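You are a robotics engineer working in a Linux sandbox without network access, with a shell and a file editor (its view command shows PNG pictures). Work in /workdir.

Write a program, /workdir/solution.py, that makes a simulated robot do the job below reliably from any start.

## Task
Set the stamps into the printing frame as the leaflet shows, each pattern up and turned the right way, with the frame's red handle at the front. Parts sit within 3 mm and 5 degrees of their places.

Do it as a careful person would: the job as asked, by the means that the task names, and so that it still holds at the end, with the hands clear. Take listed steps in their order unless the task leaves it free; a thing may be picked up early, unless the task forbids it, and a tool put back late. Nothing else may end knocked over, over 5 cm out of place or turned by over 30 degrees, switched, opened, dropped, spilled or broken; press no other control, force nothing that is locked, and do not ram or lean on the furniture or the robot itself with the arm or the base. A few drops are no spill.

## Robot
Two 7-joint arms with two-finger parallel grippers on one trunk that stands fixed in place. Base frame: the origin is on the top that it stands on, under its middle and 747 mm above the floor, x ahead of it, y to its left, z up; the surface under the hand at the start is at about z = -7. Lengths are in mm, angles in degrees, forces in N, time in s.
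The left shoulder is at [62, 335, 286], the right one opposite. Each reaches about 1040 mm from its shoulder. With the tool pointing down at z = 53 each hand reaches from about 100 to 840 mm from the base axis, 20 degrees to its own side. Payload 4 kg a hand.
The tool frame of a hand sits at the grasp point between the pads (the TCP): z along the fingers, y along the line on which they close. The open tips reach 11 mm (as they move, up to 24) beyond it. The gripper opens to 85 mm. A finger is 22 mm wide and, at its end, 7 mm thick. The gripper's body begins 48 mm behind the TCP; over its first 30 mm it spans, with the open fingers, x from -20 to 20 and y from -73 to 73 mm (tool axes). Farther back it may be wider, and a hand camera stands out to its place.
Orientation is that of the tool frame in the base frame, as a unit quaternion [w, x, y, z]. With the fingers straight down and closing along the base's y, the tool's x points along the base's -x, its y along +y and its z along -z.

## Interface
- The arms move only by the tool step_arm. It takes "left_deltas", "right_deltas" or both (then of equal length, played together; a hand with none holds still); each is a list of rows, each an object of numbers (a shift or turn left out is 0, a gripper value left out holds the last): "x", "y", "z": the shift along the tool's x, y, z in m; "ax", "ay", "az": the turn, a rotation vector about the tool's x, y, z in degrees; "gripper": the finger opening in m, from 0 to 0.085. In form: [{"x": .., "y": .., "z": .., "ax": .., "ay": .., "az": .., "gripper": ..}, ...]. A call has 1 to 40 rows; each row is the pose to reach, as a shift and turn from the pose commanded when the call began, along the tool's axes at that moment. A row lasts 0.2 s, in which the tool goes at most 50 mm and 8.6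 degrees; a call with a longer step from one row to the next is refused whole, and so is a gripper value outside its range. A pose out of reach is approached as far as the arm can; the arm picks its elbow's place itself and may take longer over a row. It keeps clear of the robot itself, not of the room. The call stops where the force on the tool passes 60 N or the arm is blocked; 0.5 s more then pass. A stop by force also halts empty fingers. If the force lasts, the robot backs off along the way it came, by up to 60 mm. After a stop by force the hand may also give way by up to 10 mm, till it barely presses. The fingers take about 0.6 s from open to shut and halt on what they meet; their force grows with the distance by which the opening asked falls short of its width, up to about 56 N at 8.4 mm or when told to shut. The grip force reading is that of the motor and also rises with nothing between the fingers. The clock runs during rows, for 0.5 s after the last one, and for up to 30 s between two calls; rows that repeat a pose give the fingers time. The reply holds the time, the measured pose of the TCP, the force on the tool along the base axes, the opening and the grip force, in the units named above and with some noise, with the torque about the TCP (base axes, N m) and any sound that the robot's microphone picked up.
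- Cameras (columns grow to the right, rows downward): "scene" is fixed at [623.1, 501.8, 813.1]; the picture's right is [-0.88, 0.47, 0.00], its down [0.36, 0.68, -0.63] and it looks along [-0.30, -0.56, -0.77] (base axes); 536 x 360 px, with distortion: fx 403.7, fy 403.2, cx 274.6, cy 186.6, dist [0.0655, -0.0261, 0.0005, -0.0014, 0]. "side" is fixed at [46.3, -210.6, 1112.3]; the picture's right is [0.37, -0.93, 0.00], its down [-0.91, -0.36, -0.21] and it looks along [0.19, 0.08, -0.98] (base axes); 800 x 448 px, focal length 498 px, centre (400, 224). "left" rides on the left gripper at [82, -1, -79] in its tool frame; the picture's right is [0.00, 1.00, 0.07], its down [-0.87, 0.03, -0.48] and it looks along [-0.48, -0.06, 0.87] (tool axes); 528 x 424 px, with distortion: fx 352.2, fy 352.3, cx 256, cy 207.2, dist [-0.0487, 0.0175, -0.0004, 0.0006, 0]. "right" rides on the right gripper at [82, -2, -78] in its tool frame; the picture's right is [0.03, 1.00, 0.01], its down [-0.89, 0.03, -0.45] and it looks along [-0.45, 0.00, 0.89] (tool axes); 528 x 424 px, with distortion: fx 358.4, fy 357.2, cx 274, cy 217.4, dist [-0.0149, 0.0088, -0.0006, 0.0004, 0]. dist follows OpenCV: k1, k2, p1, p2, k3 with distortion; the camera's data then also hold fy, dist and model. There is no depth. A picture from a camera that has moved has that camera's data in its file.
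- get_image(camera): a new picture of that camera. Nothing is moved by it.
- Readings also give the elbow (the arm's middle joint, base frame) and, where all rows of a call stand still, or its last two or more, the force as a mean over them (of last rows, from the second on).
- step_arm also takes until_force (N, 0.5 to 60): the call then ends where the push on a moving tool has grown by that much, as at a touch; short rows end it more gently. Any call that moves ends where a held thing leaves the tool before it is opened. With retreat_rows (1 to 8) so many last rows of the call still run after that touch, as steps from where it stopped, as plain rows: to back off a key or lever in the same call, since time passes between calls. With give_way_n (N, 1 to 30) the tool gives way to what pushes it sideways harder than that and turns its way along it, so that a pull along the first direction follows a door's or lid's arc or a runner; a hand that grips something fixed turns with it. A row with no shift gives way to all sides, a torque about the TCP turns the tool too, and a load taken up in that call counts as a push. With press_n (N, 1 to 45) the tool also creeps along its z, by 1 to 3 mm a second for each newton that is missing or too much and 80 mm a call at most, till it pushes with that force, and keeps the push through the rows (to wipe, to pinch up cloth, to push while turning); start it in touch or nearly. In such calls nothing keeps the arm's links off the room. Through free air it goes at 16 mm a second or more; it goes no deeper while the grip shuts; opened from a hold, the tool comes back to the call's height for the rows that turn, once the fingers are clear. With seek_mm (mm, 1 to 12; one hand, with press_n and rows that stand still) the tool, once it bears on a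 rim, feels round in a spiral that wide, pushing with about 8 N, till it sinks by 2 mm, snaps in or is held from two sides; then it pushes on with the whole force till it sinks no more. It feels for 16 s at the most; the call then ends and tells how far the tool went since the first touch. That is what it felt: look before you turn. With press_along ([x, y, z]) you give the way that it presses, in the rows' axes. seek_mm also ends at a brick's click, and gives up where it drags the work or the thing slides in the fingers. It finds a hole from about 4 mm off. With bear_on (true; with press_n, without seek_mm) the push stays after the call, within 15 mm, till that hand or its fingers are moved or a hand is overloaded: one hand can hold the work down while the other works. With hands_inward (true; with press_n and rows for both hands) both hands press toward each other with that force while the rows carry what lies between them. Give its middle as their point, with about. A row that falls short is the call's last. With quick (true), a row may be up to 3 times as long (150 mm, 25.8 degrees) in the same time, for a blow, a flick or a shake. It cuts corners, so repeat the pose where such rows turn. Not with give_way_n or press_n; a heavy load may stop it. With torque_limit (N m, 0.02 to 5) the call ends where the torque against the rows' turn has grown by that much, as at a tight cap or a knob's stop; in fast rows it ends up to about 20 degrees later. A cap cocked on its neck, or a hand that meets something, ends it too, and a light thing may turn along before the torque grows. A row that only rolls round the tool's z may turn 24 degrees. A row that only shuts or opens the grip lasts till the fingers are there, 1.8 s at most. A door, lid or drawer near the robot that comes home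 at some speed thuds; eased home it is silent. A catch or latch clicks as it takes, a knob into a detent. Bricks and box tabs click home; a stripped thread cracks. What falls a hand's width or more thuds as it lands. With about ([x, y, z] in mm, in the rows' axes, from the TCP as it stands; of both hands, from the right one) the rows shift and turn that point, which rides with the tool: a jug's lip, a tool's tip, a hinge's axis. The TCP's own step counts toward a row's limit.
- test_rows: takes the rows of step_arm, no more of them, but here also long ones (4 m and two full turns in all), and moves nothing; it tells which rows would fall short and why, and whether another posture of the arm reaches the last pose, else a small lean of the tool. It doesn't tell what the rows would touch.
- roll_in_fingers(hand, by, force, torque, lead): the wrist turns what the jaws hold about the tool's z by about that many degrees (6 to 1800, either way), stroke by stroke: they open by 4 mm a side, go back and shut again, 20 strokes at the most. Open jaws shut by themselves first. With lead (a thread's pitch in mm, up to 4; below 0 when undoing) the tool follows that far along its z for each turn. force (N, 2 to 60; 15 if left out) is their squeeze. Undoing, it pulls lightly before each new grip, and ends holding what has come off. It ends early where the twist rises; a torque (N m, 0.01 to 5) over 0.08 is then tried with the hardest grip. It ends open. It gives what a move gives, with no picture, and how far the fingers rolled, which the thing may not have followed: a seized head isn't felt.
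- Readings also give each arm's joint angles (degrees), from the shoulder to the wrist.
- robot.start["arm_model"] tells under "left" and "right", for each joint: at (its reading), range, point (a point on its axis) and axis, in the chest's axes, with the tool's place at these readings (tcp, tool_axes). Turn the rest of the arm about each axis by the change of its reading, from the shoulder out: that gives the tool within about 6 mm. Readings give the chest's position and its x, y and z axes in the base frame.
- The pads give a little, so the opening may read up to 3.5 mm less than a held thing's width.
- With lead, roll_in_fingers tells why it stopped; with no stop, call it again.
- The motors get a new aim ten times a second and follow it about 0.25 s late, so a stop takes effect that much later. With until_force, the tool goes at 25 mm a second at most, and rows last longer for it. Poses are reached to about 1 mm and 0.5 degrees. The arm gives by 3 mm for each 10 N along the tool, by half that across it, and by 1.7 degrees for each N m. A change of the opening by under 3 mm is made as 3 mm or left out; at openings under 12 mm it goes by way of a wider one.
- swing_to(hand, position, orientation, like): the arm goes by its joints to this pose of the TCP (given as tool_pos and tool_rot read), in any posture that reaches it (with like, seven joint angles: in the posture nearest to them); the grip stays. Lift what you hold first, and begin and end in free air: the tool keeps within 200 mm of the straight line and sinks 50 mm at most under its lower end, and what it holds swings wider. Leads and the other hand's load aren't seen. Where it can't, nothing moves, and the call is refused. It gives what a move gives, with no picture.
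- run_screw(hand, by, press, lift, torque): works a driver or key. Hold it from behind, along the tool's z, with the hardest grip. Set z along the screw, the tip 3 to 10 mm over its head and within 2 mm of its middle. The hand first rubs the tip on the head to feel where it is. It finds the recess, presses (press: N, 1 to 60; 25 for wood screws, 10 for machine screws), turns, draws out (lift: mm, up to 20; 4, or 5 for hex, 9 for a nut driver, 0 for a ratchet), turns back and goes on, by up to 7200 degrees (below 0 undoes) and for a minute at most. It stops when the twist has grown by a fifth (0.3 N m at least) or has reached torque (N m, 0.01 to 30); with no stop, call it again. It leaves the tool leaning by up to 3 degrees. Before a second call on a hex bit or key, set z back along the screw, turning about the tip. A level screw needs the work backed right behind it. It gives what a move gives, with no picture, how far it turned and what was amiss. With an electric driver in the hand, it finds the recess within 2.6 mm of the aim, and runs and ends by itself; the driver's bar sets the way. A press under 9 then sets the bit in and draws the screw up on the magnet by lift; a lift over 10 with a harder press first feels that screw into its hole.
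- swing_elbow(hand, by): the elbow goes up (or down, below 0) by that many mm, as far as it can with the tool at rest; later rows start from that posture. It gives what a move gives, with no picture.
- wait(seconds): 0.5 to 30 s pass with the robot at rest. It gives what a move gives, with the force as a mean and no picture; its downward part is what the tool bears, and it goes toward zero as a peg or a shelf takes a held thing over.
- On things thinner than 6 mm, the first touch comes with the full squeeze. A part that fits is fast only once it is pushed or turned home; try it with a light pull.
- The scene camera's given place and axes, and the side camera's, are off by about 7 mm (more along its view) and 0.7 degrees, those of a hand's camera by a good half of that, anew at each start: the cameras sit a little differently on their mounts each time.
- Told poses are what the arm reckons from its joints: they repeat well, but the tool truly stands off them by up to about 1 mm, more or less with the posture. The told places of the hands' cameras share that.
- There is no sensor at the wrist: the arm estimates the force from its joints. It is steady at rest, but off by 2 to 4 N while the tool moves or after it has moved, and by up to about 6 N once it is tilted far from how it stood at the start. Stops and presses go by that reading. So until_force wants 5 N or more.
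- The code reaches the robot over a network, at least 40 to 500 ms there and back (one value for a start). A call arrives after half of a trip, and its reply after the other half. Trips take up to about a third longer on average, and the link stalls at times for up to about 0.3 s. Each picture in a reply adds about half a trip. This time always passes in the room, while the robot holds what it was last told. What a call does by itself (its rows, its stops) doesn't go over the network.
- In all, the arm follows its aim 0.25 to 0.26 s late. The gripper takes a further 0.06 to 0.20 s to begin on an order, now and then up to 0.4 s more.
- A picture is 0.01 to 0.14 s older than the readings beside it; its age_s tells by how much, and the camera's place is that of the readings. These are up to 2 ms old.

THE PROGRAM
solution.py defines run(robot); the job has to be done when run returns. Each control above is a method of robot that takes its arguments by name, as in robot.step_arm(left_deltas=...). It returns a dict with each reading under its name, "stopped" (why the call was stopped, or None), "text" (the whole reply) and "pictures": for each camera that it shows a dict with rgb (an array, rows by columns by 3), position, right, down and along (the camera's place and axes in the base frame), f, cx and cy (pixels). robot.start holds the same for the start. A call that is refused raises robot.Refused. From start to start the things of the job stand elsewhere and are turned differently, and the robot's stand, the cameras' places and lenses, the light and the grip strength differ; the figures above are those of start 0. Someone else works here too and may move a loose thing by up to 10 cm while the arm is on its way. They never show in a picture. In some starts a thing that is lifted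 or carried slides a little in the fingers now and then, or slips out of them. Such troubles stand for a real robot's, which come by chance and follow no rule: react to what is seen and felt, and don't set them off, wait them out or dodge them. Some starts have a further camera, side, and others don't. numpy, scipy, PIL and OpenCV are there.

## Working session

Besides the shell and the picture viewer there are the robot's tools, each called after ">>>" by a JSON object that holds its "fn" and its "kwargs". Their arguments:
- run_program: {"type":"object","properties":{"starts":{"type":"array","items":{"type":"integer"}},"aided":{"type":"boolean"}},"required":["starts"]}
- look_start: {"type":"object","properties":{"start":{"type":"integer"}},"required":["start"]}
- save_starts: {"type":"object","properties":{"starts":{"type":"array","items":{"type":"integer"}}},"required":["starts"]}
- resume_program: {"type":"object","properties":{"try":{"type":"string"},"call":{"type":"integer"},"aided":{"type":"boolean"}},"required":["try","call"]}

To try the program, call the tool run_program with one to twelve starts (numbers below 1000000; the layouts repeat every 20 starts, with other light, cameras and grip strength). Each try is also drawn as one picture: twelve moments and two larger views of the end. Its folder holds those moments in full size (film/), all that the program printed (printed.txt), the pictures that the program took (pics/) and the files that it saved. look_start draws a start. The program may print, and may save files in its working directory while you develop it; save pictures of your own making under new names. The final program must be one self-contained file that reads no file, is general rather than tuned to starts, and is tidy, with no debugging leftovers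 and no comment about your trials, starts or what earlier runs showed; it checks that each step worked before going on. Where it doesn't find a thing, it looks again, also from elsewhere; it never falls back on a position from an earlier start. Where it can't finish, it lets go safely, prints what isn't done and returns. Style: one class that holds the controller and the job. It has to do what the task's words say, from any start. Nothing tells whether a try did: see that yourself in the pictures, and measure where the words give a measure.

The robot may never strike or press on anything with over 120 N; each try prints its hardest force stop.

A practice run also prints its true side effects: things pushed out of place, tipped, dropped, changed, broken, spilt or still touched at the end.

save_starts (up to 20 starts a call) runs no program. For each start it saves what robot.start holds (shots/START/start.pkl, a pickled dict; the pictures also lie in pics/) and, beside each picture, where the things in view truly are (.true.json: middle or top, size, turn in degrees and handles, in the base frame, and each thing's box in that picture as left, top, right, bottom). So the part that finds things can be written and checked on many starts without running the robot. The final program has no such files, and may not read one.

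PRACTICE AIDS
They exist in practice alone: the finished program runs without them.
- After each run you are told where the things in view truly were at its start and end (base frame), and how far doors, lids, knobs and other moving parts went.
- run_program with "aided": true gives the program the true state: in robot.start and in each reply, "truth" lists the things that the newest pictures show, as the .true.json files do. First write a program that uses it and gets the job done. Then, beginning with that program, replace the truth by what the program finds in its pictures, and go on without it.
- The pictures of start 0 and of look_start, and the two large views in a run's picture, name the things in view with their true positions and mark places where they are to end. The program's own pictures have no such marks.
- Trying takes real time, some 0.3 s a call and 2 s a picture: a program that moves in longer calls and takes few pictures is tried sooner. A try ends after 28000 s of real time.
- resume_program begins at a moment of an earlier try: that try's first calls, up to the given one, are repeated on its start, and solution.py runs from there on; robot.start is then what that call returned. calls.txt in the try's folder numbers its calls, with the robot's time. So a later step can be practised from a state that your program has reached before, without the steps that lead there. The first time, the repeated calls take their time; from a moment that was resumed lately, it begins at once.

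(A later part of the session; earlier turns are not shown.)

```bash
def _d(m): return np.r_[m[:3, 3], turn_of(m)]
class Traced(Typesetter):
    n = 0
    def play(self, hand, poses, gap=None, **o):
        r = super().play(hand, poses, gap, **o); R = self.readings; t = self.tool(hand)
        log('   play t=%.0f' % R['t'], hand, len(poses), _p(poses[-1]), 'err', np.r_[t[:3, 3] - poses[-1][:3, 3], turn_of(t @ inverse(poses[-1]))], 'F', R[hand + '_contact_force'], 'gap', R[hand + '_finger_gap'], 'j7', R[hand + '_joint angles'][6], 'el', np.round(R[hand + '_elbow']), o or '', R['stopped'] or '', [l for l in R['text'].split('\n') if 'sound' in l.lower() or 'heard' in l.lower()] or '')
        return r
    def in_reach(self, hand, poses, gap=None):
        r = super().in_reach(hand, poses, gap)
        if not r:
            poses = poses[::-1][::len(poses) // 40 + 1][::-1]
            log('   UNREACH', hand, len(poses), _p(poses[-1]), self.robot.test_rows(**self.rows(hand, poses, gap))['text'][:170])
        return r
    def follow_route(self, hand, goal, gap=None, onward=()):
        t = _time.time(); r = super().follow_route(hand, goal, gap, onward)
        if not r: log('  NOROUTE', hand, _p(goal), '%.1fs' % (_time.time() - t))
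        return r
    def state(self):
        return {k: v for k, v in vars(self).items() if k not in ('robot', 'readings')} | {'readings': {k: v for k, v in self.readings.items() if k != 'pictures'}}
    def look(self, camera):
        reply = self.robot.get_image(camera=camera); pic = reply['pictures'][camera]; self.n += 1
        with open('v%03d.pkl' % self.n, 'wb') as f:
            _pickle.dump(dict(camera=camera, pic={**pic, 'rgb': cv2.imencode('.png', pic['rgb'])[1]}, state=self.state(), truth=reply.get('truth')), f)
        log('  look', self.n, camera)
        return self.view_of(camera, pic)
    def measure(self):
        r = super().measure(); log('MEASURE', r, self.table, self.scale, _p(self.frame), [_d(m) for m in self.mounts.values()]); return r
    def study_leaflet(self):
        super().study_leaflet(); log('LEAFLET', _p(self.leaflet), 'in frame', _p(inverse(self.frame) @ self.leaflet), ' '.join('%s%d' % (k[:2], y) for k, y in self.design))
    def search(self, *a):
        log('SEARCH', dict(self.missing())); r = super().search(*a); log('SEARCHED', dict(self.missing()), len(self.loose)); return r
    def plan(self, pockets):
        t = _time.time(); p = super().plan(pockets)
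        log(' plan', p and (p.piece.kind, _p(p.piece.pose), p.hand, 'pocket', p.pocket, 'cost %.0f' % p.cost, 'spare %.0f' % (p.opening - p.width), _p(p.grip)), '%.1fs' % (_time.time() - t)); return p
    def fit_frame(self, view, *a, **k):
        f = super().fit_frame(view, *a, **k)
        log('  frame', f and ('q %.2f n %d' % (f.quality, len(f.points)), _d(inverse(self.frame) @ f.pose))); return f
    def check_grip(self, view):
        g = self.held.grip; r = super().check_grip(view)
        f = fit_piece(view, self.held.kind, view.tool @ inverse(self.held.grip), self.scale, (.01,) * 6, (1.,))
        log('  grip' if r else '  GRIPBAD', 'q %.2f l %.2f' % (f.quality, f.likeness), _d(g @ inverse(self.held.grip))); return r
    def pick(self, plan):
        r = super().pick(plan); log('PICK' if r else 'PICKFAIL', plan.piece.kind); return r
    def insert(self, hand, pocket):
        r = super().insert(hand, pocket); log('INSERT' if r else 'INSERTFAIL', pocket, 'held', bool(self.held)); return r
    def set_aside(self, hand, *a):
        log('ASIDE'); return super().set_aside(hand, *a)
    def check_seat(self, view, pocket):
        r = super().check_seat(view, pocket); seat = self.seat_of(pocket)
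        f = fit_piece(view, self.design[pocket][0], seat, self.scale, (3, 3, 3, 4, 4, 3))
        log('SEAT' if r else 'SEATBAD', pocket, 'q %.2f l %.2f' % (f.quality, f.likeness), _d(inverse(seat) @ f.pose)); return r
def run(robot):
    t = _time.time(); job = Traced(robot)
    try: job.run()
    except Exception: print(_tb.format_exc()); log(_tb.format_exc())
    words = Counter(l.split()[0] for l in open('log.txt') if l.split() and l.split()[0].isupper())
    print('seated', len(job.seated), 'sim %.0f real %.0f' % (job.readings['t'], _time.time() - t), 'pics', job.n, dict(words))
EOF
cat > build.sh <<'EOF'
#!/bin/sh
cd /workdir
if [ "$1" = final ]; then cat src/*.py > solution.py; else cat src/*.py dev/trace.py $1 > solution.py; fi
python -c "import ast;ast.parse(open('/workdir/solution.py').read())" && wc -l solution.py
EOF
chmod +x build.sh; ./build.sh; python - <<'EOF'
import pickle
d=pickle.load(open('/workdir/shots/0/start.pkl','rb')); print(list(d))
EOF
```

```text
1298 solution.py
['stopped', 'text', 't', 'left_tool_pos', 'left_tool_rot', 'left_contact_force', 'left_wrist_torque', 'left_finger_gap', 'left_grip_force', 'left_joint angles', 'left_elbow', 'right_tool_pos', 'right_tool_rot', 'right_contact_force', 'right_wrist_torque', 'right_finger_gap', 'right_grip_force', 'right_joint angles', 'right_elbow', 'chest position', 'chest axes', 'pictures', 'arm_model']
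```

>>> {"fn": "run_program", "kwargs": {"starts": [0], "aided": true}}

```text
start 0: the program ran to its end; ended at 975 s after 859 calls; force stops 0; side effects: none; picture: runs/009_start0/film.png
truly, at the start (base frame, mm): printing frame middle [367.0, -41.0, 4.0], turned -93.0 degrees; chevron stamp middle [325.0, 121.0, 5.0], turned -180.0 degrees; chevron stamp middle [385.0, 214.0, 5.0], turned 147.0 degrees; diamond stamp middle [293.0, 205.0, 5.0], turned 80.0 degrees; chevron stamp middle [132.0, -21.0, 5.0], turned 159.0 degrees; chevron stamp middle [283.0, -341.0, 5.0], turned -88.0 degrees; cross stamp middle [352.0, -350.0, 5.0], turned -166.0 degrees; bar stamp middle [133.0, 156.0, 5.0], turned 175.0 degrees; dot stamp middle [345.0, -245.0, 5.0], turned -136.0 degrees; bar stamp middle [305.0, -412.0, 5.0], turned 8.0 degrees; cross stamp middle [426.0, -330.0, 5.0], turned 3.0 degrees; bar stamp middle [404.0, 126.0, 5.0], turned -50.0 degrees; chevron stamp middle [281.0, -236.0, 5.0], turned -38.0 degrees; diamond stamp middle [364.0, 277.0, 5.0], turned 88.0 degrees; chevron stamp middle [451.0, -223.0, 5.0], turned -10.0 degrees; bar stamp middle [220.0, 155.0, 5.0], turned 176.0 degrees
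truly, at the end (base frame, mm): printing frame middle [366.0, -41.0, 4.0], turned -93.0 degrees; chevron stamp middle [422.0, -82.0, 20.0], turned 87.0 degrees; chevron stamp middle [420.0, -120.0, 20.0], turned 87.0 degrees; diamond stamp middle [424.0, -44.0, 20.0], turned 87.0 degrees; chevron stamp middle [429.0, 33.0, 20.0], turned -94.0 degrees; chevron stamp middle [318.0, -76.0, 20.0], turned -4.0 degrees; cross stamp middle [377.0, 36.0, 20.0], turned -93.0 degrees; bar stamp middle [324.0, 38.0, 20.0], turned 177.0 degrees; dot stamp middle [372.0, -41.0, 20.0], turned -93.0 degrees; bar stamp middle [315.0, -114.0, 20.0], turned 177.0 degrees; cross stamp middle [367.0, -117.0, 20.0], turned 87.0 degrees; bar stamp middle [374.0, -2.0, 20.0], turned -93.0 degrees; chevron stamp middle [322.0, 0.0, 20.0], turned -4.0 degrees; diamond stamp middle [320.0, -38.0, 20.0], turned 177.0 degrees; chevron stamp middle [427.0, -5.0, 20.0], turned -93.0 degrees; bar stamp middle [370.0, -79.0, 20.0], turned -93.0 degrees
seated 17 sim 975 real 833 pics 103 {'UNREACH': 62, 'NOROUTE': 15, 'MEASURE': 1, 'LEAFLET': 1, 'SEARCH': 1, 'SEARCHED': 1, 'PICK': 19, 'INSERT': 17, 'SEAT': 13, 'SEATBAD': 4, 'INSERTFAIL': 2, 'ASIDE': 2}
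```

View /workdir/runs/009_start0/film.png

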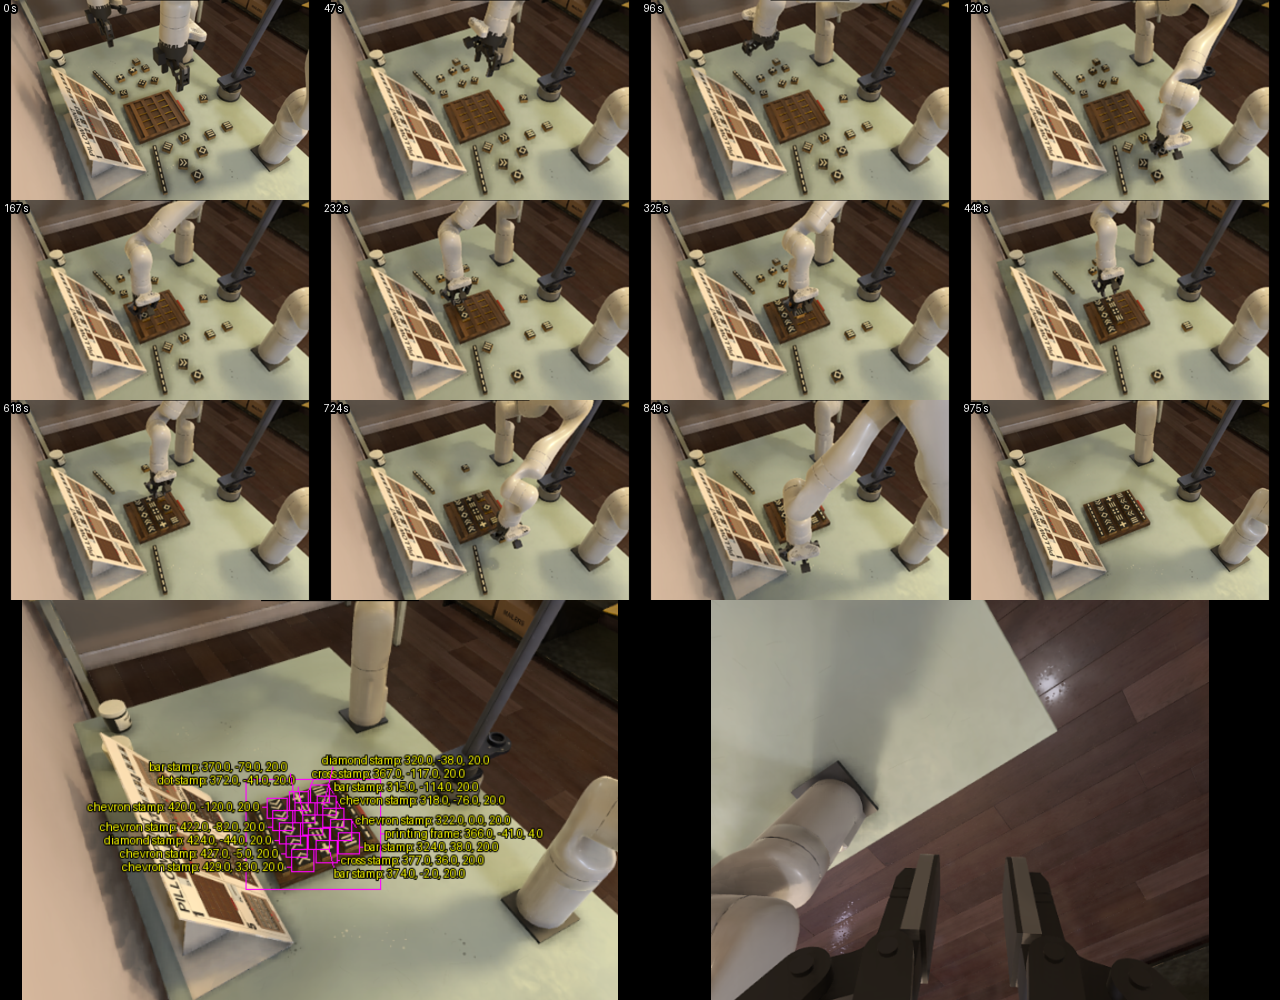

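```bash
cd /workdir; head -120 runs/009_start0/log.txt | cut -c1-210
```

```text
   play t=7 right 13 (263.8 -462.9 346.2 | 88.9 tilt 0.1) err [-0.25 -0.15  0.25  0.16 -0.11  0.16] F [0.6, -2.0, -0.1] gap 85.1 j7 86.0 el [ -51. -487.  660.]   
   play t=10 right 12 (85.3 -618.9 415.8 | 5.0 tilt 0.0) err [ 0.42  0.7   1.3  -0.11 -0.   -0.19] F [-0.4, -0.7, -0.9] gap 85.1 j7 53.3 el [-122. -391.  660.]   
   play t=13 left 4 (317.0 -17.9 259.2 | -180.0 tilt 0.0) err [-0.11  0.65  0.78  0.   -0.23 -0.11] F [-1.4, 0.7, -1.0] gap 85.1 j7 119.8 el [176. 241. 681.]   
  look 1 left
   play t=17 left 12 (356.5 -5.7 123.9 | -100.0 tilt 15.0) err [-0.62  0.28 -0.28 -0.04  0.57  0.03] F [-1.3, 0.6, 1.7] gap 85.1 j7 74.1 el [225. 222. 657.]   
  look 2 left
   play t=22 left 15 (349.3 -63.4 263.5 | 0.0 tilt 15.0) err [-0.23 -0.75 -0.98  0.01 -0.06 -0.11] F [-2.2, 0.4, 0.2] gap 85.1 j7 -53.7 el [ 78. 161. 671.]   
  look 3 left
   play t=26 left 12 (377.4 -48.8 129.0 | 80.0 tilt 0.0) err [ 0.3   0.01 -0.39 -0.19 -0.31  0.51] F [-0.8, 0.8, 1.3] gap 85.1 j7 -103.1 el [131.  61. 602.]   
  look 4 left
   play t=32 left 20 (85.3 618.9 415.8 | 175.0 tilt 0.0) err [ 2.82  0.7   3.4   0.34 -0.01 -0.27] F [-1.9, -1.4, -0.8] gap 85.1 j7 -135.8 el [-150.  434.  636.]   
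   UNREACH right 30 (236.6 -83.7 228.8 | -160.0 tilt 25.0) right hand would fall short: row 28, 29, 30 (row 28: joint 3, 7 at its end (1 is at the shoulder); short by 4.0 mm and 47.0 degrees; another posture of
   UNREACH right 30 (236.6 -83.7 228.8 | -160.0 tilt 25.0) right hand would fall short: row 28, 29, 30 (row 28: joint 3, 7 at its end (1 is at the shoulder); short by 4.0 mm and 45.0 degrees; another posture of
   UNREACH right 30 (236.6 -83.7 228.8 | -160.0 tilt 25.0) right hand would fall short: row 28, 29, 30 (row 28: joint 3, 7 at its end (1 is at the shoulder); short by 3.0 mm and 49.0 degrees; another posture of
   UNREACH right 33 (236.6 -83.7 228.8 | -160.0 tilt 25.0) right hand would fall short: row 29, 30, 31, 32, 33 (row 29: joint 3, 7 at its end (1 is at the shoulder); short by 4.0 mm and 35.0 degrees; another po
  NOROUTE right (236.6 -83.7 228.8 | -160.0 tilt 25.0) 4.5s
   play t=39 right 18 (349.9 -8.5 266.5 | 120.0 tilt 0.0) err [ 1.19 -0.75  0.88  0.06  0.1  -0.1 ] F [-0.1, -0.3, -2.3] gap 85.1 j7 86.5 el [ 107. -179.  676.]   
  look 5 right
   play t=43 right 7 (360.4 -81.7 126.9 | 80.0 tilt 15.0) err [ 0.25  1.05 -0.25  0.26  0.06  0.03] F [0.9, -0.3, -2.7] gap 85.1 j7 93.4 el [ 153. -188.  671.]   
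  look 6 right
   play t=47 right 12 (335.5 -44.1 267.3 | 0.0 tilt 15.0) err [-0.35  0.2   0.16 -0.34 -0.17 -0.04] F [-0.5, -2.1, -1.6] gap 85.1 j7 -19.5 el [ -34. -139.  649.]   
  look 7 right
   play t=51 right 12 (359.5 -28.7 133.9 | -80.0 tilt 0.0) err [ 0.4  -0.01 -0.43  0.24  0.1  -0.34] F [0.5, -1.7, -1.4] gap 85.1 j7 -71.8 el [ 62.  10. 534.]   
  look 8 right
  frame ('q 0.98 n 1068', array([ 0.01, -0.  ,  0.02,  0.09, -0.25,  0.01]))
  frame ('q 0.93 n 791', array([ 4.66,  4.73, -0.61,  0.22, -0.  ,  0.  ]))
  frame ('q 0.95 n 1003', array([ 1.27, 10.81,  1.65,  0.22, -0.02,  0.  ]))
  frame ('q 0.97 n 858', array([-5.01,  7.43, -2.08, -0.  ,  0.  , -0.04]))
  frame ('q 0.98 n 1058', array([-3.48,  4.84, -2.76,  0.31,  0.38, -0.19]))
  frame ('q 0.94 n 870', array([-1.5 ,  5.85, -3.74,  0.51,  0.12, -0.28]))
  frame ('q 0.97 n 1060', array([ 1.05,  7.8 , -1.65,  0.32, -0.5 , -0.31]))
  frame ('q 0.94 n 881', array([ 2.14,  5.99, -4.4 , -0.35, -0.32, -0.16]))
  frame ('q 0.98 n 1068', array([ 0.27,  0.45,  0.02,  0.08, -0.14,  0.02]))
  frame ('q 0.93 n 790', array([ 0.13,  0.31,  0.04,  0.14, -0.  , -0.01]))
  frame ('q 0.94 n 1001', array([ 0.45,  0.32,  0.22,  0.22, -0.1 , -0.01]))
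  frame ('q 0.97 n 858', array([ 0.05,  0.18, -0.07,  0.12, -0.  , -0.02]))
  frame ('q 0.98 n 1058', array([-0.49, -0.13, -0.28,  0.07, -0.03, -0.02]))
  frame ('q 0.94 n 869', array([-0.05, -0.19,  0.08,  0.07, -0.03,  0.01]))
  frame ('q 0.98 n 1063', array([-0.19, -0.49,  0.14,  0.13, -0.16, -0.02]))
  frame ('q 0.94 n 880', array([-0.06, -0.22,  0.03,  0.04, -0.03,  0.02]))
MEASURE True -5.566508864378878 0.9564193395270962 (372.6 -41.7 17.4 | -93.1 tilt 0.0) [array([-0.89,  3.66,  2.48,  0.01,  0.04,  0.19]), array([ 1.57,  1.08, -1.54, -0.2 , -0.42, -0.22])]
   UNREACH right 35 (462.9 -144.8 227.8 | 160.0 tilt 25.0) right hand would fall short: row 27, 28, 29, 30, 31, 32 (row 27: joint 6, 7 at its end (1 is at the shoulder); short by 1.0 mm and 37.0 degrees; anothe
   UNREACH right 36 (462.9 -144.8 227.8 | 160.0 tilt 25.0) right hand would fall short: row 27, 28, 29, 30, 31, 32 (row 27: joint 6, 7 at its end (1 is at the shoulder); short by 3.0 mm and 35.0 degrees; anothe
   UNREACH right 39 (462.9 -144.8 227.8 | 160.0 tilt 25.0) right hand would fall short: row 29, 30, 31, 32, 33, 34, 35, 36 (row 29: joint 6, 7 at its end (1 is at the shoulder); short by 1.0 mm and 49.0 degrees
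   UNREACH right 21 (462.9 -144.8 227.8 | 160.0 tilt 25.0) right hand would fall short: row 15, 16, 17, 18 (row 15: joint 6, 7 at its end (1 is at the shoulder); short by 1.0 mm and 40.0 degrees; another postur
  NOROUTE right (462.9 -144.8 227.8 | 160.0 tilt 25.0) 11.2s
   UNREACH right 35 (507.5 -161.0 247.7 | 160.0 tilt 10.0) right hand would fall short: row 27, 28, 29, 30, 31, 32 (row 27: joint 6, 7 at its end (1 is at the shoulder); short by 1.0 mm and 41.0 degrees; anothe
   UNREACH right 36 (507.5 -161.0 247.7 | 160.0 tilt 10.0) right hand would fall short: row 27, 28, 29, 30, 31, 32, 33 (row 27: joint 6, 7 at its end (1 is at the shoulder); short by 2.0 mm and 40.0 degrees; an
   UNREACH right 39 (507.5 -161.0 247.7 | 160.0 tilt 10.0) right hand would fall short: row 29, 30, 31, 32, 33, 34, 35, 36 (row 29: joint 6, 7 at its end (1 is at the shoulder); short by 2.0 mm and 51.0 degrees
   UNREACH right 21 (507.5 -161.0 247.7 | 160.0 tilt 10.0) right hand would fall short: row 15, 16, 17, 18 (row 15: joint 6, 7 at its end (1 is at the shoulder); short by 2.0 mm and 40.0 degrees; another postur
  NOROUTE right (507.5 -161.0 247.7 | 160.0 tilt 10.0) 5.3s
   UNREACH right 38 (455.8 -178.6 227.8 | 180.0 tilt 25.0) right hand would fall short: row 27, 28, 29, 30, 31 (row 27: joint 6, 7 at its end (1 is at the shoulder); short by 1.0 mm and 30.0 degrees; another po
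   UNREACH right 38 (455.8 -178.6 227.8 | 180.0 tilt 25.0) right hand would fall short: row 27, 28, 29, 30 (row 27: joint 6, 7 at its end (1 is at the shoulder); short by 2.0 mm and 23.0 degrees; another postur
   UNREACH right 21 (455.8 -178.6 227.8 | 180.0 tilt 25.0) right hand would fall short: row 15, 16, 17 (row 15: joint 6, 7 at its end (1 is at the shoulder); short by 2.0 mm and 35.0 degrees; another posture of
   UNREACH right 23 (455.8 -178.6 227.8 | 180.0 tilt 25.0) right hand would fall short: row 16, 17, 18 (row 16: joint 6, 7 at its end (1 is at the shoulder); short by 2.0 mm and 26.0 degrees; another posture of
  NOROUTE right (455.8 -178.6 227.8 | 180.0 tilt 25.0) 5.5s
   UNREACH right 38 (503.3 -178.6 247.7 | 180.0 tilt 10.0) right hand would fall short: row 27, 28, 29, 30, 31, 32 (row 27: joint 6, 7 at its end (1 is at the shoulder); short by 1.0 mm and 38.0 degrees; anothe
   UNREACH right 38 (503.3 -178.6 247.7 | 180.0 tilt 10.0) right hand would fall short: row 27, 28, 29, 30, 31 (row 27: joint 6, 7 at its end (1 is at the shoulder); short by 2.0 mm and 31.0 degrees; another po
   UNREACH right 21 (503.3 -178.6 247.7 | 180.0 tilt 10.0) right hand would fall short: row 15, 16, 17, 18 (row 15: joint 6, 7 at its end (1 is at the shoulder); short by 2.0 mm and 42.0 degrees; another postur
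   UNREACH right 23 (503.3 -178.6 247.7 | 180.0 tilt 10.0) right hand would fall short: row 15, 16, 17, 18 (row 15: joint 6, 7 at its end (1 is at the shoulder); short by 2.0 mm and 37.0 degrees; another postur
  NOROUTE right (503.3 -178.6 247.7 | 180.0 tilt 10.0) 5.4s
   UNREACH right 32 (517.5 -145.9 247.7 | 140.0 tilt 10.0) right hand would fall short: row 27, 28, 29, 30, 31, 32 (row 27: joint 6, 7 at its end (1 is at the shoulder); short by 2.0 mm and 43.0 degrees; anothe
   UNREACH right 32 (517.5 -145.9 247.7 | 140.0 tilt 10.0) right hand would fall short: row 27, 28, 29, 30, 31, 32 (row 27: joint 6, 7 at its end (1 is at the shoulder); short by 2.0 mm and 40.0 degrees; anothe
   UNREACH right 36 (517.5 -145.9 247.7 | 140.0 tilt 10.0) right hand would fall short: row 29, 30, 31, 32, 33, 34, 35, 36 (row 29: joint 6, 7 at its end (1 is at the shoulder); short by 1.0 mm and 54.0 degrees
   UNREACH right 20 (517.5 -145.9 247.7 | 140.0 tilt 10.0) right hand would fall short: row 15, 16, 17, 18, 19, 20 (row 15: joint 6, 7 at its end (1 is at the shoulder); short by 1.0 mm and 43.0 degrees; anothe
  NOROUTE right (517.5 -145.9 247.7 | 140.0 tilt 10.0) 5.4s
   UNREACH right 32 (481.1 -115.4 227.8 | 140.0 tilt 25.0) right hand would fall short: row 27, 28, 29, 30, 31, 32 (row 27: joint 6, 7 at its end (1 is at the shoulder); short by 2.0 mm and 44.0 degrees; anothe
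   UNREACH right 32 (481.1 -115.4 227.8 | 140.0 tilt 25.0) right hand would fall short: row 27, 28, 29, 30, 31, 32 (row 27: joint 6, 7 at its end (1 is at the shoulder); short by 2.0 mm and 40.0 degrees; anothe
   UNREACH right 36 (481.1 -115.4 227.8 | 140.0 tilt 25.0) right hand would fall short: row 29, 30, 31, 32, 33, 34, 35, 36 (row 29: joint 7 at its end (1 is at the shoulder); short by 1.0 mm and 55.0 degrees; a
   UNREACH right 38 (481.1 -115.4 227.8 | 140.0 tilt 25.0) right hand would fall short: row 29, 30, 31, 32, 33, 34, 35, 36, 37, 38 (row 29: joint 6, 7 at its end (1 is at the shoulder); short by 2.0 mm and 45.0
  NOROUTE right (481.1 -115.4 227.8 | 140.0 tilt 25.0) 5.8s
   UNREACH right 35 (539.3 -172.6 253.9 | 160.0 tilt 0.0) right hand would fall short: row 27, 28, 29, 30, 31, 32, 33 (row 27: joint 6, 7 at its end (1 is at the shoulder); short by 2.0 mm and 44.0 degrees; ano
   UNREACH right 36 (539.3 -172.6 253.9 | 160.0 tilt 0.0) right hand would fall short: row 27, 28, 29, 30, 31, 32, 33, 34 (row 27: joint 6, 7 at its end (1 is at the shoulder); short by 3.0 mm and 44.0 degrees;
   UNREACH right 39 (539.3 -172.6 253.9 | 160.0 tilt 0.0) right hand would fall short: row 29, 30, 31, 32, 33, 34, 35, 36 (row 29: joint 6, 7 at its end (1 is at the shoulder); short by 1.0 mm and 55.0 degrees;
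   UNREACH right 22 (539.3 -172.6 253.9 | 160.0 tilt 0.0) right hand would fall short: row 16, 17, 18 (row 16: joint 6, 7 at its end (1 is at the shoulder); short by 2.0 mm and 34.0 degrees; another posture of 
  NOROUTE right (539.3 -172.6 253.9 | 160.0 tilt 0.0) 5.5s
   UNREACH right 38 (537.1 -178.6 253.9 | 180.0 tilt 0.0) right hand would fall short: row 27, 28, 29, 30, 31, 32, 33 (row 27: joint 6, 7 at its end (1 is at the shoulder); short by 2.0 mm and 44.0 degrees; ano
   UNREACH right 38 (537.1 -178.6 253.9 | 180.0 tilt 0.0) right hand would fall short: row 27, 28, 29, 30, 31, 32 (row 27: joint 6, 7 at its end (1 is at the shoulder); short by 1.0 mm and 38.0 degrees; another
   UNREACH right 21 (537.1 -178.6 253.9 | 180.0 tilt 0.0) right hand would fall short: row 15, 16, 17, 18 (row 15: joint 6, 7 at its end (1 is at the shoulder); short by 2.0 mm and 48.0 degrees; another posture
   UNREACH right 23 (537.1 -178.6 253.9 | 180.0 tilt 0.0) right hand would fall short: row 15, 16, 17, 18 (row 15: joint 6, 7 at its end (1 is at the shoulder); short by 1.0 mm and 41.0 degrees; another posture
  NOROUTE right (537.1 -178.6 253.9 | 180.0 tilt 0.0) 5.5s
   UNREACH right 29 (508.3 -94.1 227.8 | 120.0 tilt 25.0) right hand would fall short: row 27, 28, 29 (row 27: joint 6, 7 at its end (1 is at the shoulder); short by 1.0 mm and 50.0 degrees; another posture of 
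   UNREACH right 30 (508.3 -94.1 227.8 | 120.0 tilt 25.0) right hand would fall short: row 27, 28, 29, 30 (row 27: joint 6, 7 at its end (1 is at the shoulder); short by 1.0 mm and 53.0 degrees; another posture
   UNREACH right 33 (508.3 -94.1 227.8 | 120.0 tilt 25.0) right hand would fall short: row 29, 30, 31, 32, 33 (row 29: joint 6, 7 at its end (1 is at the shoulder); short by 1.0 mm and 61.0 degrees; another pos
   UNREACH right 35 (508.3 -94.1 227.8 | 120.0 tilt 25.0) right hand would fall short: row 29, 30, 31, 32, 33, 34, 35 (row 29: joint 6, 7 at its end (1 is at the shoulder); short by 1.0 mm and 50.0 degrees; ano
  NOROUTE right (508.3 -94.1 227.8 | 120.0 tilt 25.0) 5.5s
   play t=90 right 10 (477.0 -243.3 227.8 | -140.0 tilt 25.0) err [ 0.64  0.68  0.89 -0.1  -0.03  0.49] F [-0.5, -0.9, -2.2] gap 85.1 j7 -80.8 el [ 186. -102.  616.]   
  look 9 right
LEAFLET (523.0 -36.9 -5.6 | -87.0 tilt 0.0) in frame (-12.9 149.9 -23.0 | 6.1 tilt 0.0) ch0 ch0 di0 ch180 ch180 cr0 ba0 do0 ba0 cr0 ba90 ch90 di0 ch90 ba90 st0 st0
SEARCH {'chevron': 2, 'diamond': 1, 'cross': 1, 'bar': 2}
   play t=96 right 11 (430.0 -234.7 249.2 | -80.0 tilt 28.0) err [ 0.03  0.2  -0.15 -0.01  0.01 -0.22] F [0.5, -3.6, -1.2] gap 85.1 j7 -64.0 el [108.   9. 530.]   
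  look 10 right
   play t=100 right 6 (219.7 -276.2 262.1 | -80.0 tilt 15.0) err [ 0.68 -0.87 -0.25  0.15  0.05  0.22] F [-1.3, -2.2, -0.7] gap 85.1 j7 -59.1 el [-84. -84. 595.]   
  look 11 right
   UNREACH right 35 (232.4 -55.1 249.2 | 160.0 tilt 28.0) right hand would fall short: row 26, 27, 28, 29, 30, 31, 32, 33, 34, 35 (row 26: joint 6, 7 at its end (1 is at the shoulder); short by 2.0 mm and 58.0 
   UNREACH right 36 (232.4 -55.1 249.2 | 160.0 tilt 28.0) right hand would fall short: row 27, 28, 29, 30, 31, 32, 33, 34, 35, 36 (row 27: joint 6, 7 at its end (1 is at the shoulder); short by 2.0 mm and 47.0 
   UNREACH right 39 (232.4 -55.1 249.2 | 160.0 tilt 28.0) right hand would fall short: row 28, 29, 30, 31, 32, 33, 34, 35, 36, 37, 38, 39 (row 28: joint 6, 7 at its end (1 is at the shoulder); short by 2.0 mm a
   UNREACH right 36 (232.4 -55.1 249.2 | 160.0 tilt 28.0) right hand would fall short: row 27, 28, 29, 30, 31, 32, 33, 34, 35, 36 (row 27: joint 6, 7 at its end (1 is at the shoulder); short by 2.0 mm and 56.0 
  NOROUTE right (232.4 -55.1 249.2 | 160.0 tilt 28.0) 5.2s
   play t=108 right 18 (91.2 -85.9 249.2 | 40.0 tilt 28.0) err [ 0.65  0.63 -0.25 -0.24 -0.16 -0.18] F [-0.4, -1.2, -2.1] gap 85.1 j7 -1.7 el [-252. -387.  563.]   
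  look 12 right
   play t=113 right 12 (195.8 178.8 249.2 | 40.0 tilt 28.0) err [-1.07 -0.08  0.05  0.01  0.05  0.02] F [-0.2, -1.6, -1.1] gap 85.1 j7 -4.3 el [-135. -128.  599.]   
  look 13 right
SEARCHED {} 17
 plan ('diamond', '(292.7 204.4 -5.6 | 80.2 tilt 0.0)', 'right', 'pocket', 2, 'cost 2', 'spare 16', '(0.0 0.0 33.1 | 0.0 tilt 0.0)') 0.4s
   play t=116 right 7 (292.7 204.4 84.5 | 80.2 tilt 0.0) err [ 0.74  0.64  0.15 -0.05  0.41 -0.17] F [0.6, -2.1, -1.4] gap 50.3 j7 42.1 el [ 71.  22. 516.]   
  look 14 right
 plan ('diamond', '(293.1 205.7 -5.5 | 80.2 tilt 0.0)', 'right', 'pocket', 2, 'cost -15', 'spare 16', '(0.0 0.0 33.1 | 0.0 tilt 0.0)') 0.4s
   play t=119 right 2 (293.1 205.7 45.2 | 80.2 tilt 0.0) err [-0.27 -0.25 -0.17  0.13 -0.34  0.26] F [0.4, -1.0, -1.7] gap 50.3 j7 43.3 el [ 72.  32. 500.]   
   play t=120 right 4 (293.1 205.7 27.6 | 80.2 tilt 0.0) err [-0.27 -0.25 -0.39  0.06 -0.25 -0.31] F [0.9, -2.0, -1.1] gap 50.0 j7 43.4 el [ 73.  38. 490.] {'until_force': 12}  
   play t=122 right 2 (292.8 205.4 27.2 | 79.9 tilt 0.3) err [-0.2  0.   0.3  0.   0.   0. ] F [1.0, -1.8, -0.9] gap 34.4 j7 43.4 el [ 73.  38. 490.]   
   play t=124 right 3 (293.1 205.7 84.5 | 80.2 tilt 0.0) err [ 1.03  0.65  0.15 -0.15  0.18  0.18] F [0.0, 0.0, -3.7] gap 34.4 j7 42.0 el [ 70.  23. 515.]   
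PICK diamond
   play t=127 right 12 (425.3 -44.6 84.5 | 86.9 tilt 0.0) err [-0.79 -0.04 -0.45  0.08  0.08 -0.29] F [0.1, 0.1, -1.3] gap 34.4 j7 84.8 el [177. -59. 586.]   
  look 15 right
  grip q 0.97 l 0.93 [-1.08 -0.27  0.41  0.12  1.52  0.11]
  frame ('q 0.91 n 496', array([-0.47, -0.73,  0.25,  0.14,  0.05,  0.11]))
   play t=129 right 3 (424.2 -43.7 53.0 | 86.9 tilt 1.6) err [ 0.6  -0.86  0.31  0.06 -0.03  0.19] F [0.5, 0.1, -1.2] gap 34.4 j7 88.8 el [193. -58. 578.]   
   play t=130 right 1 (424.2 -43.7 53.0 | 86.9 tilt 1.6) err [-0.    0.74 -0.69  0.06 -0.03  0.19] F [0.7, -0.2, -0.9] gap 34.4 j7 88.6 el [193. -56. 577.]   
   play t=131 right 1 (424.2 -43.7 53.0 | 86.9 tilt 1.6) err [-0.3   0.24  0.21  0.06 -0.03  0.19] F [0.2, -0.1, -0.5] gap 34.4 j7 88.7 el [192. -57. 578.]   
```

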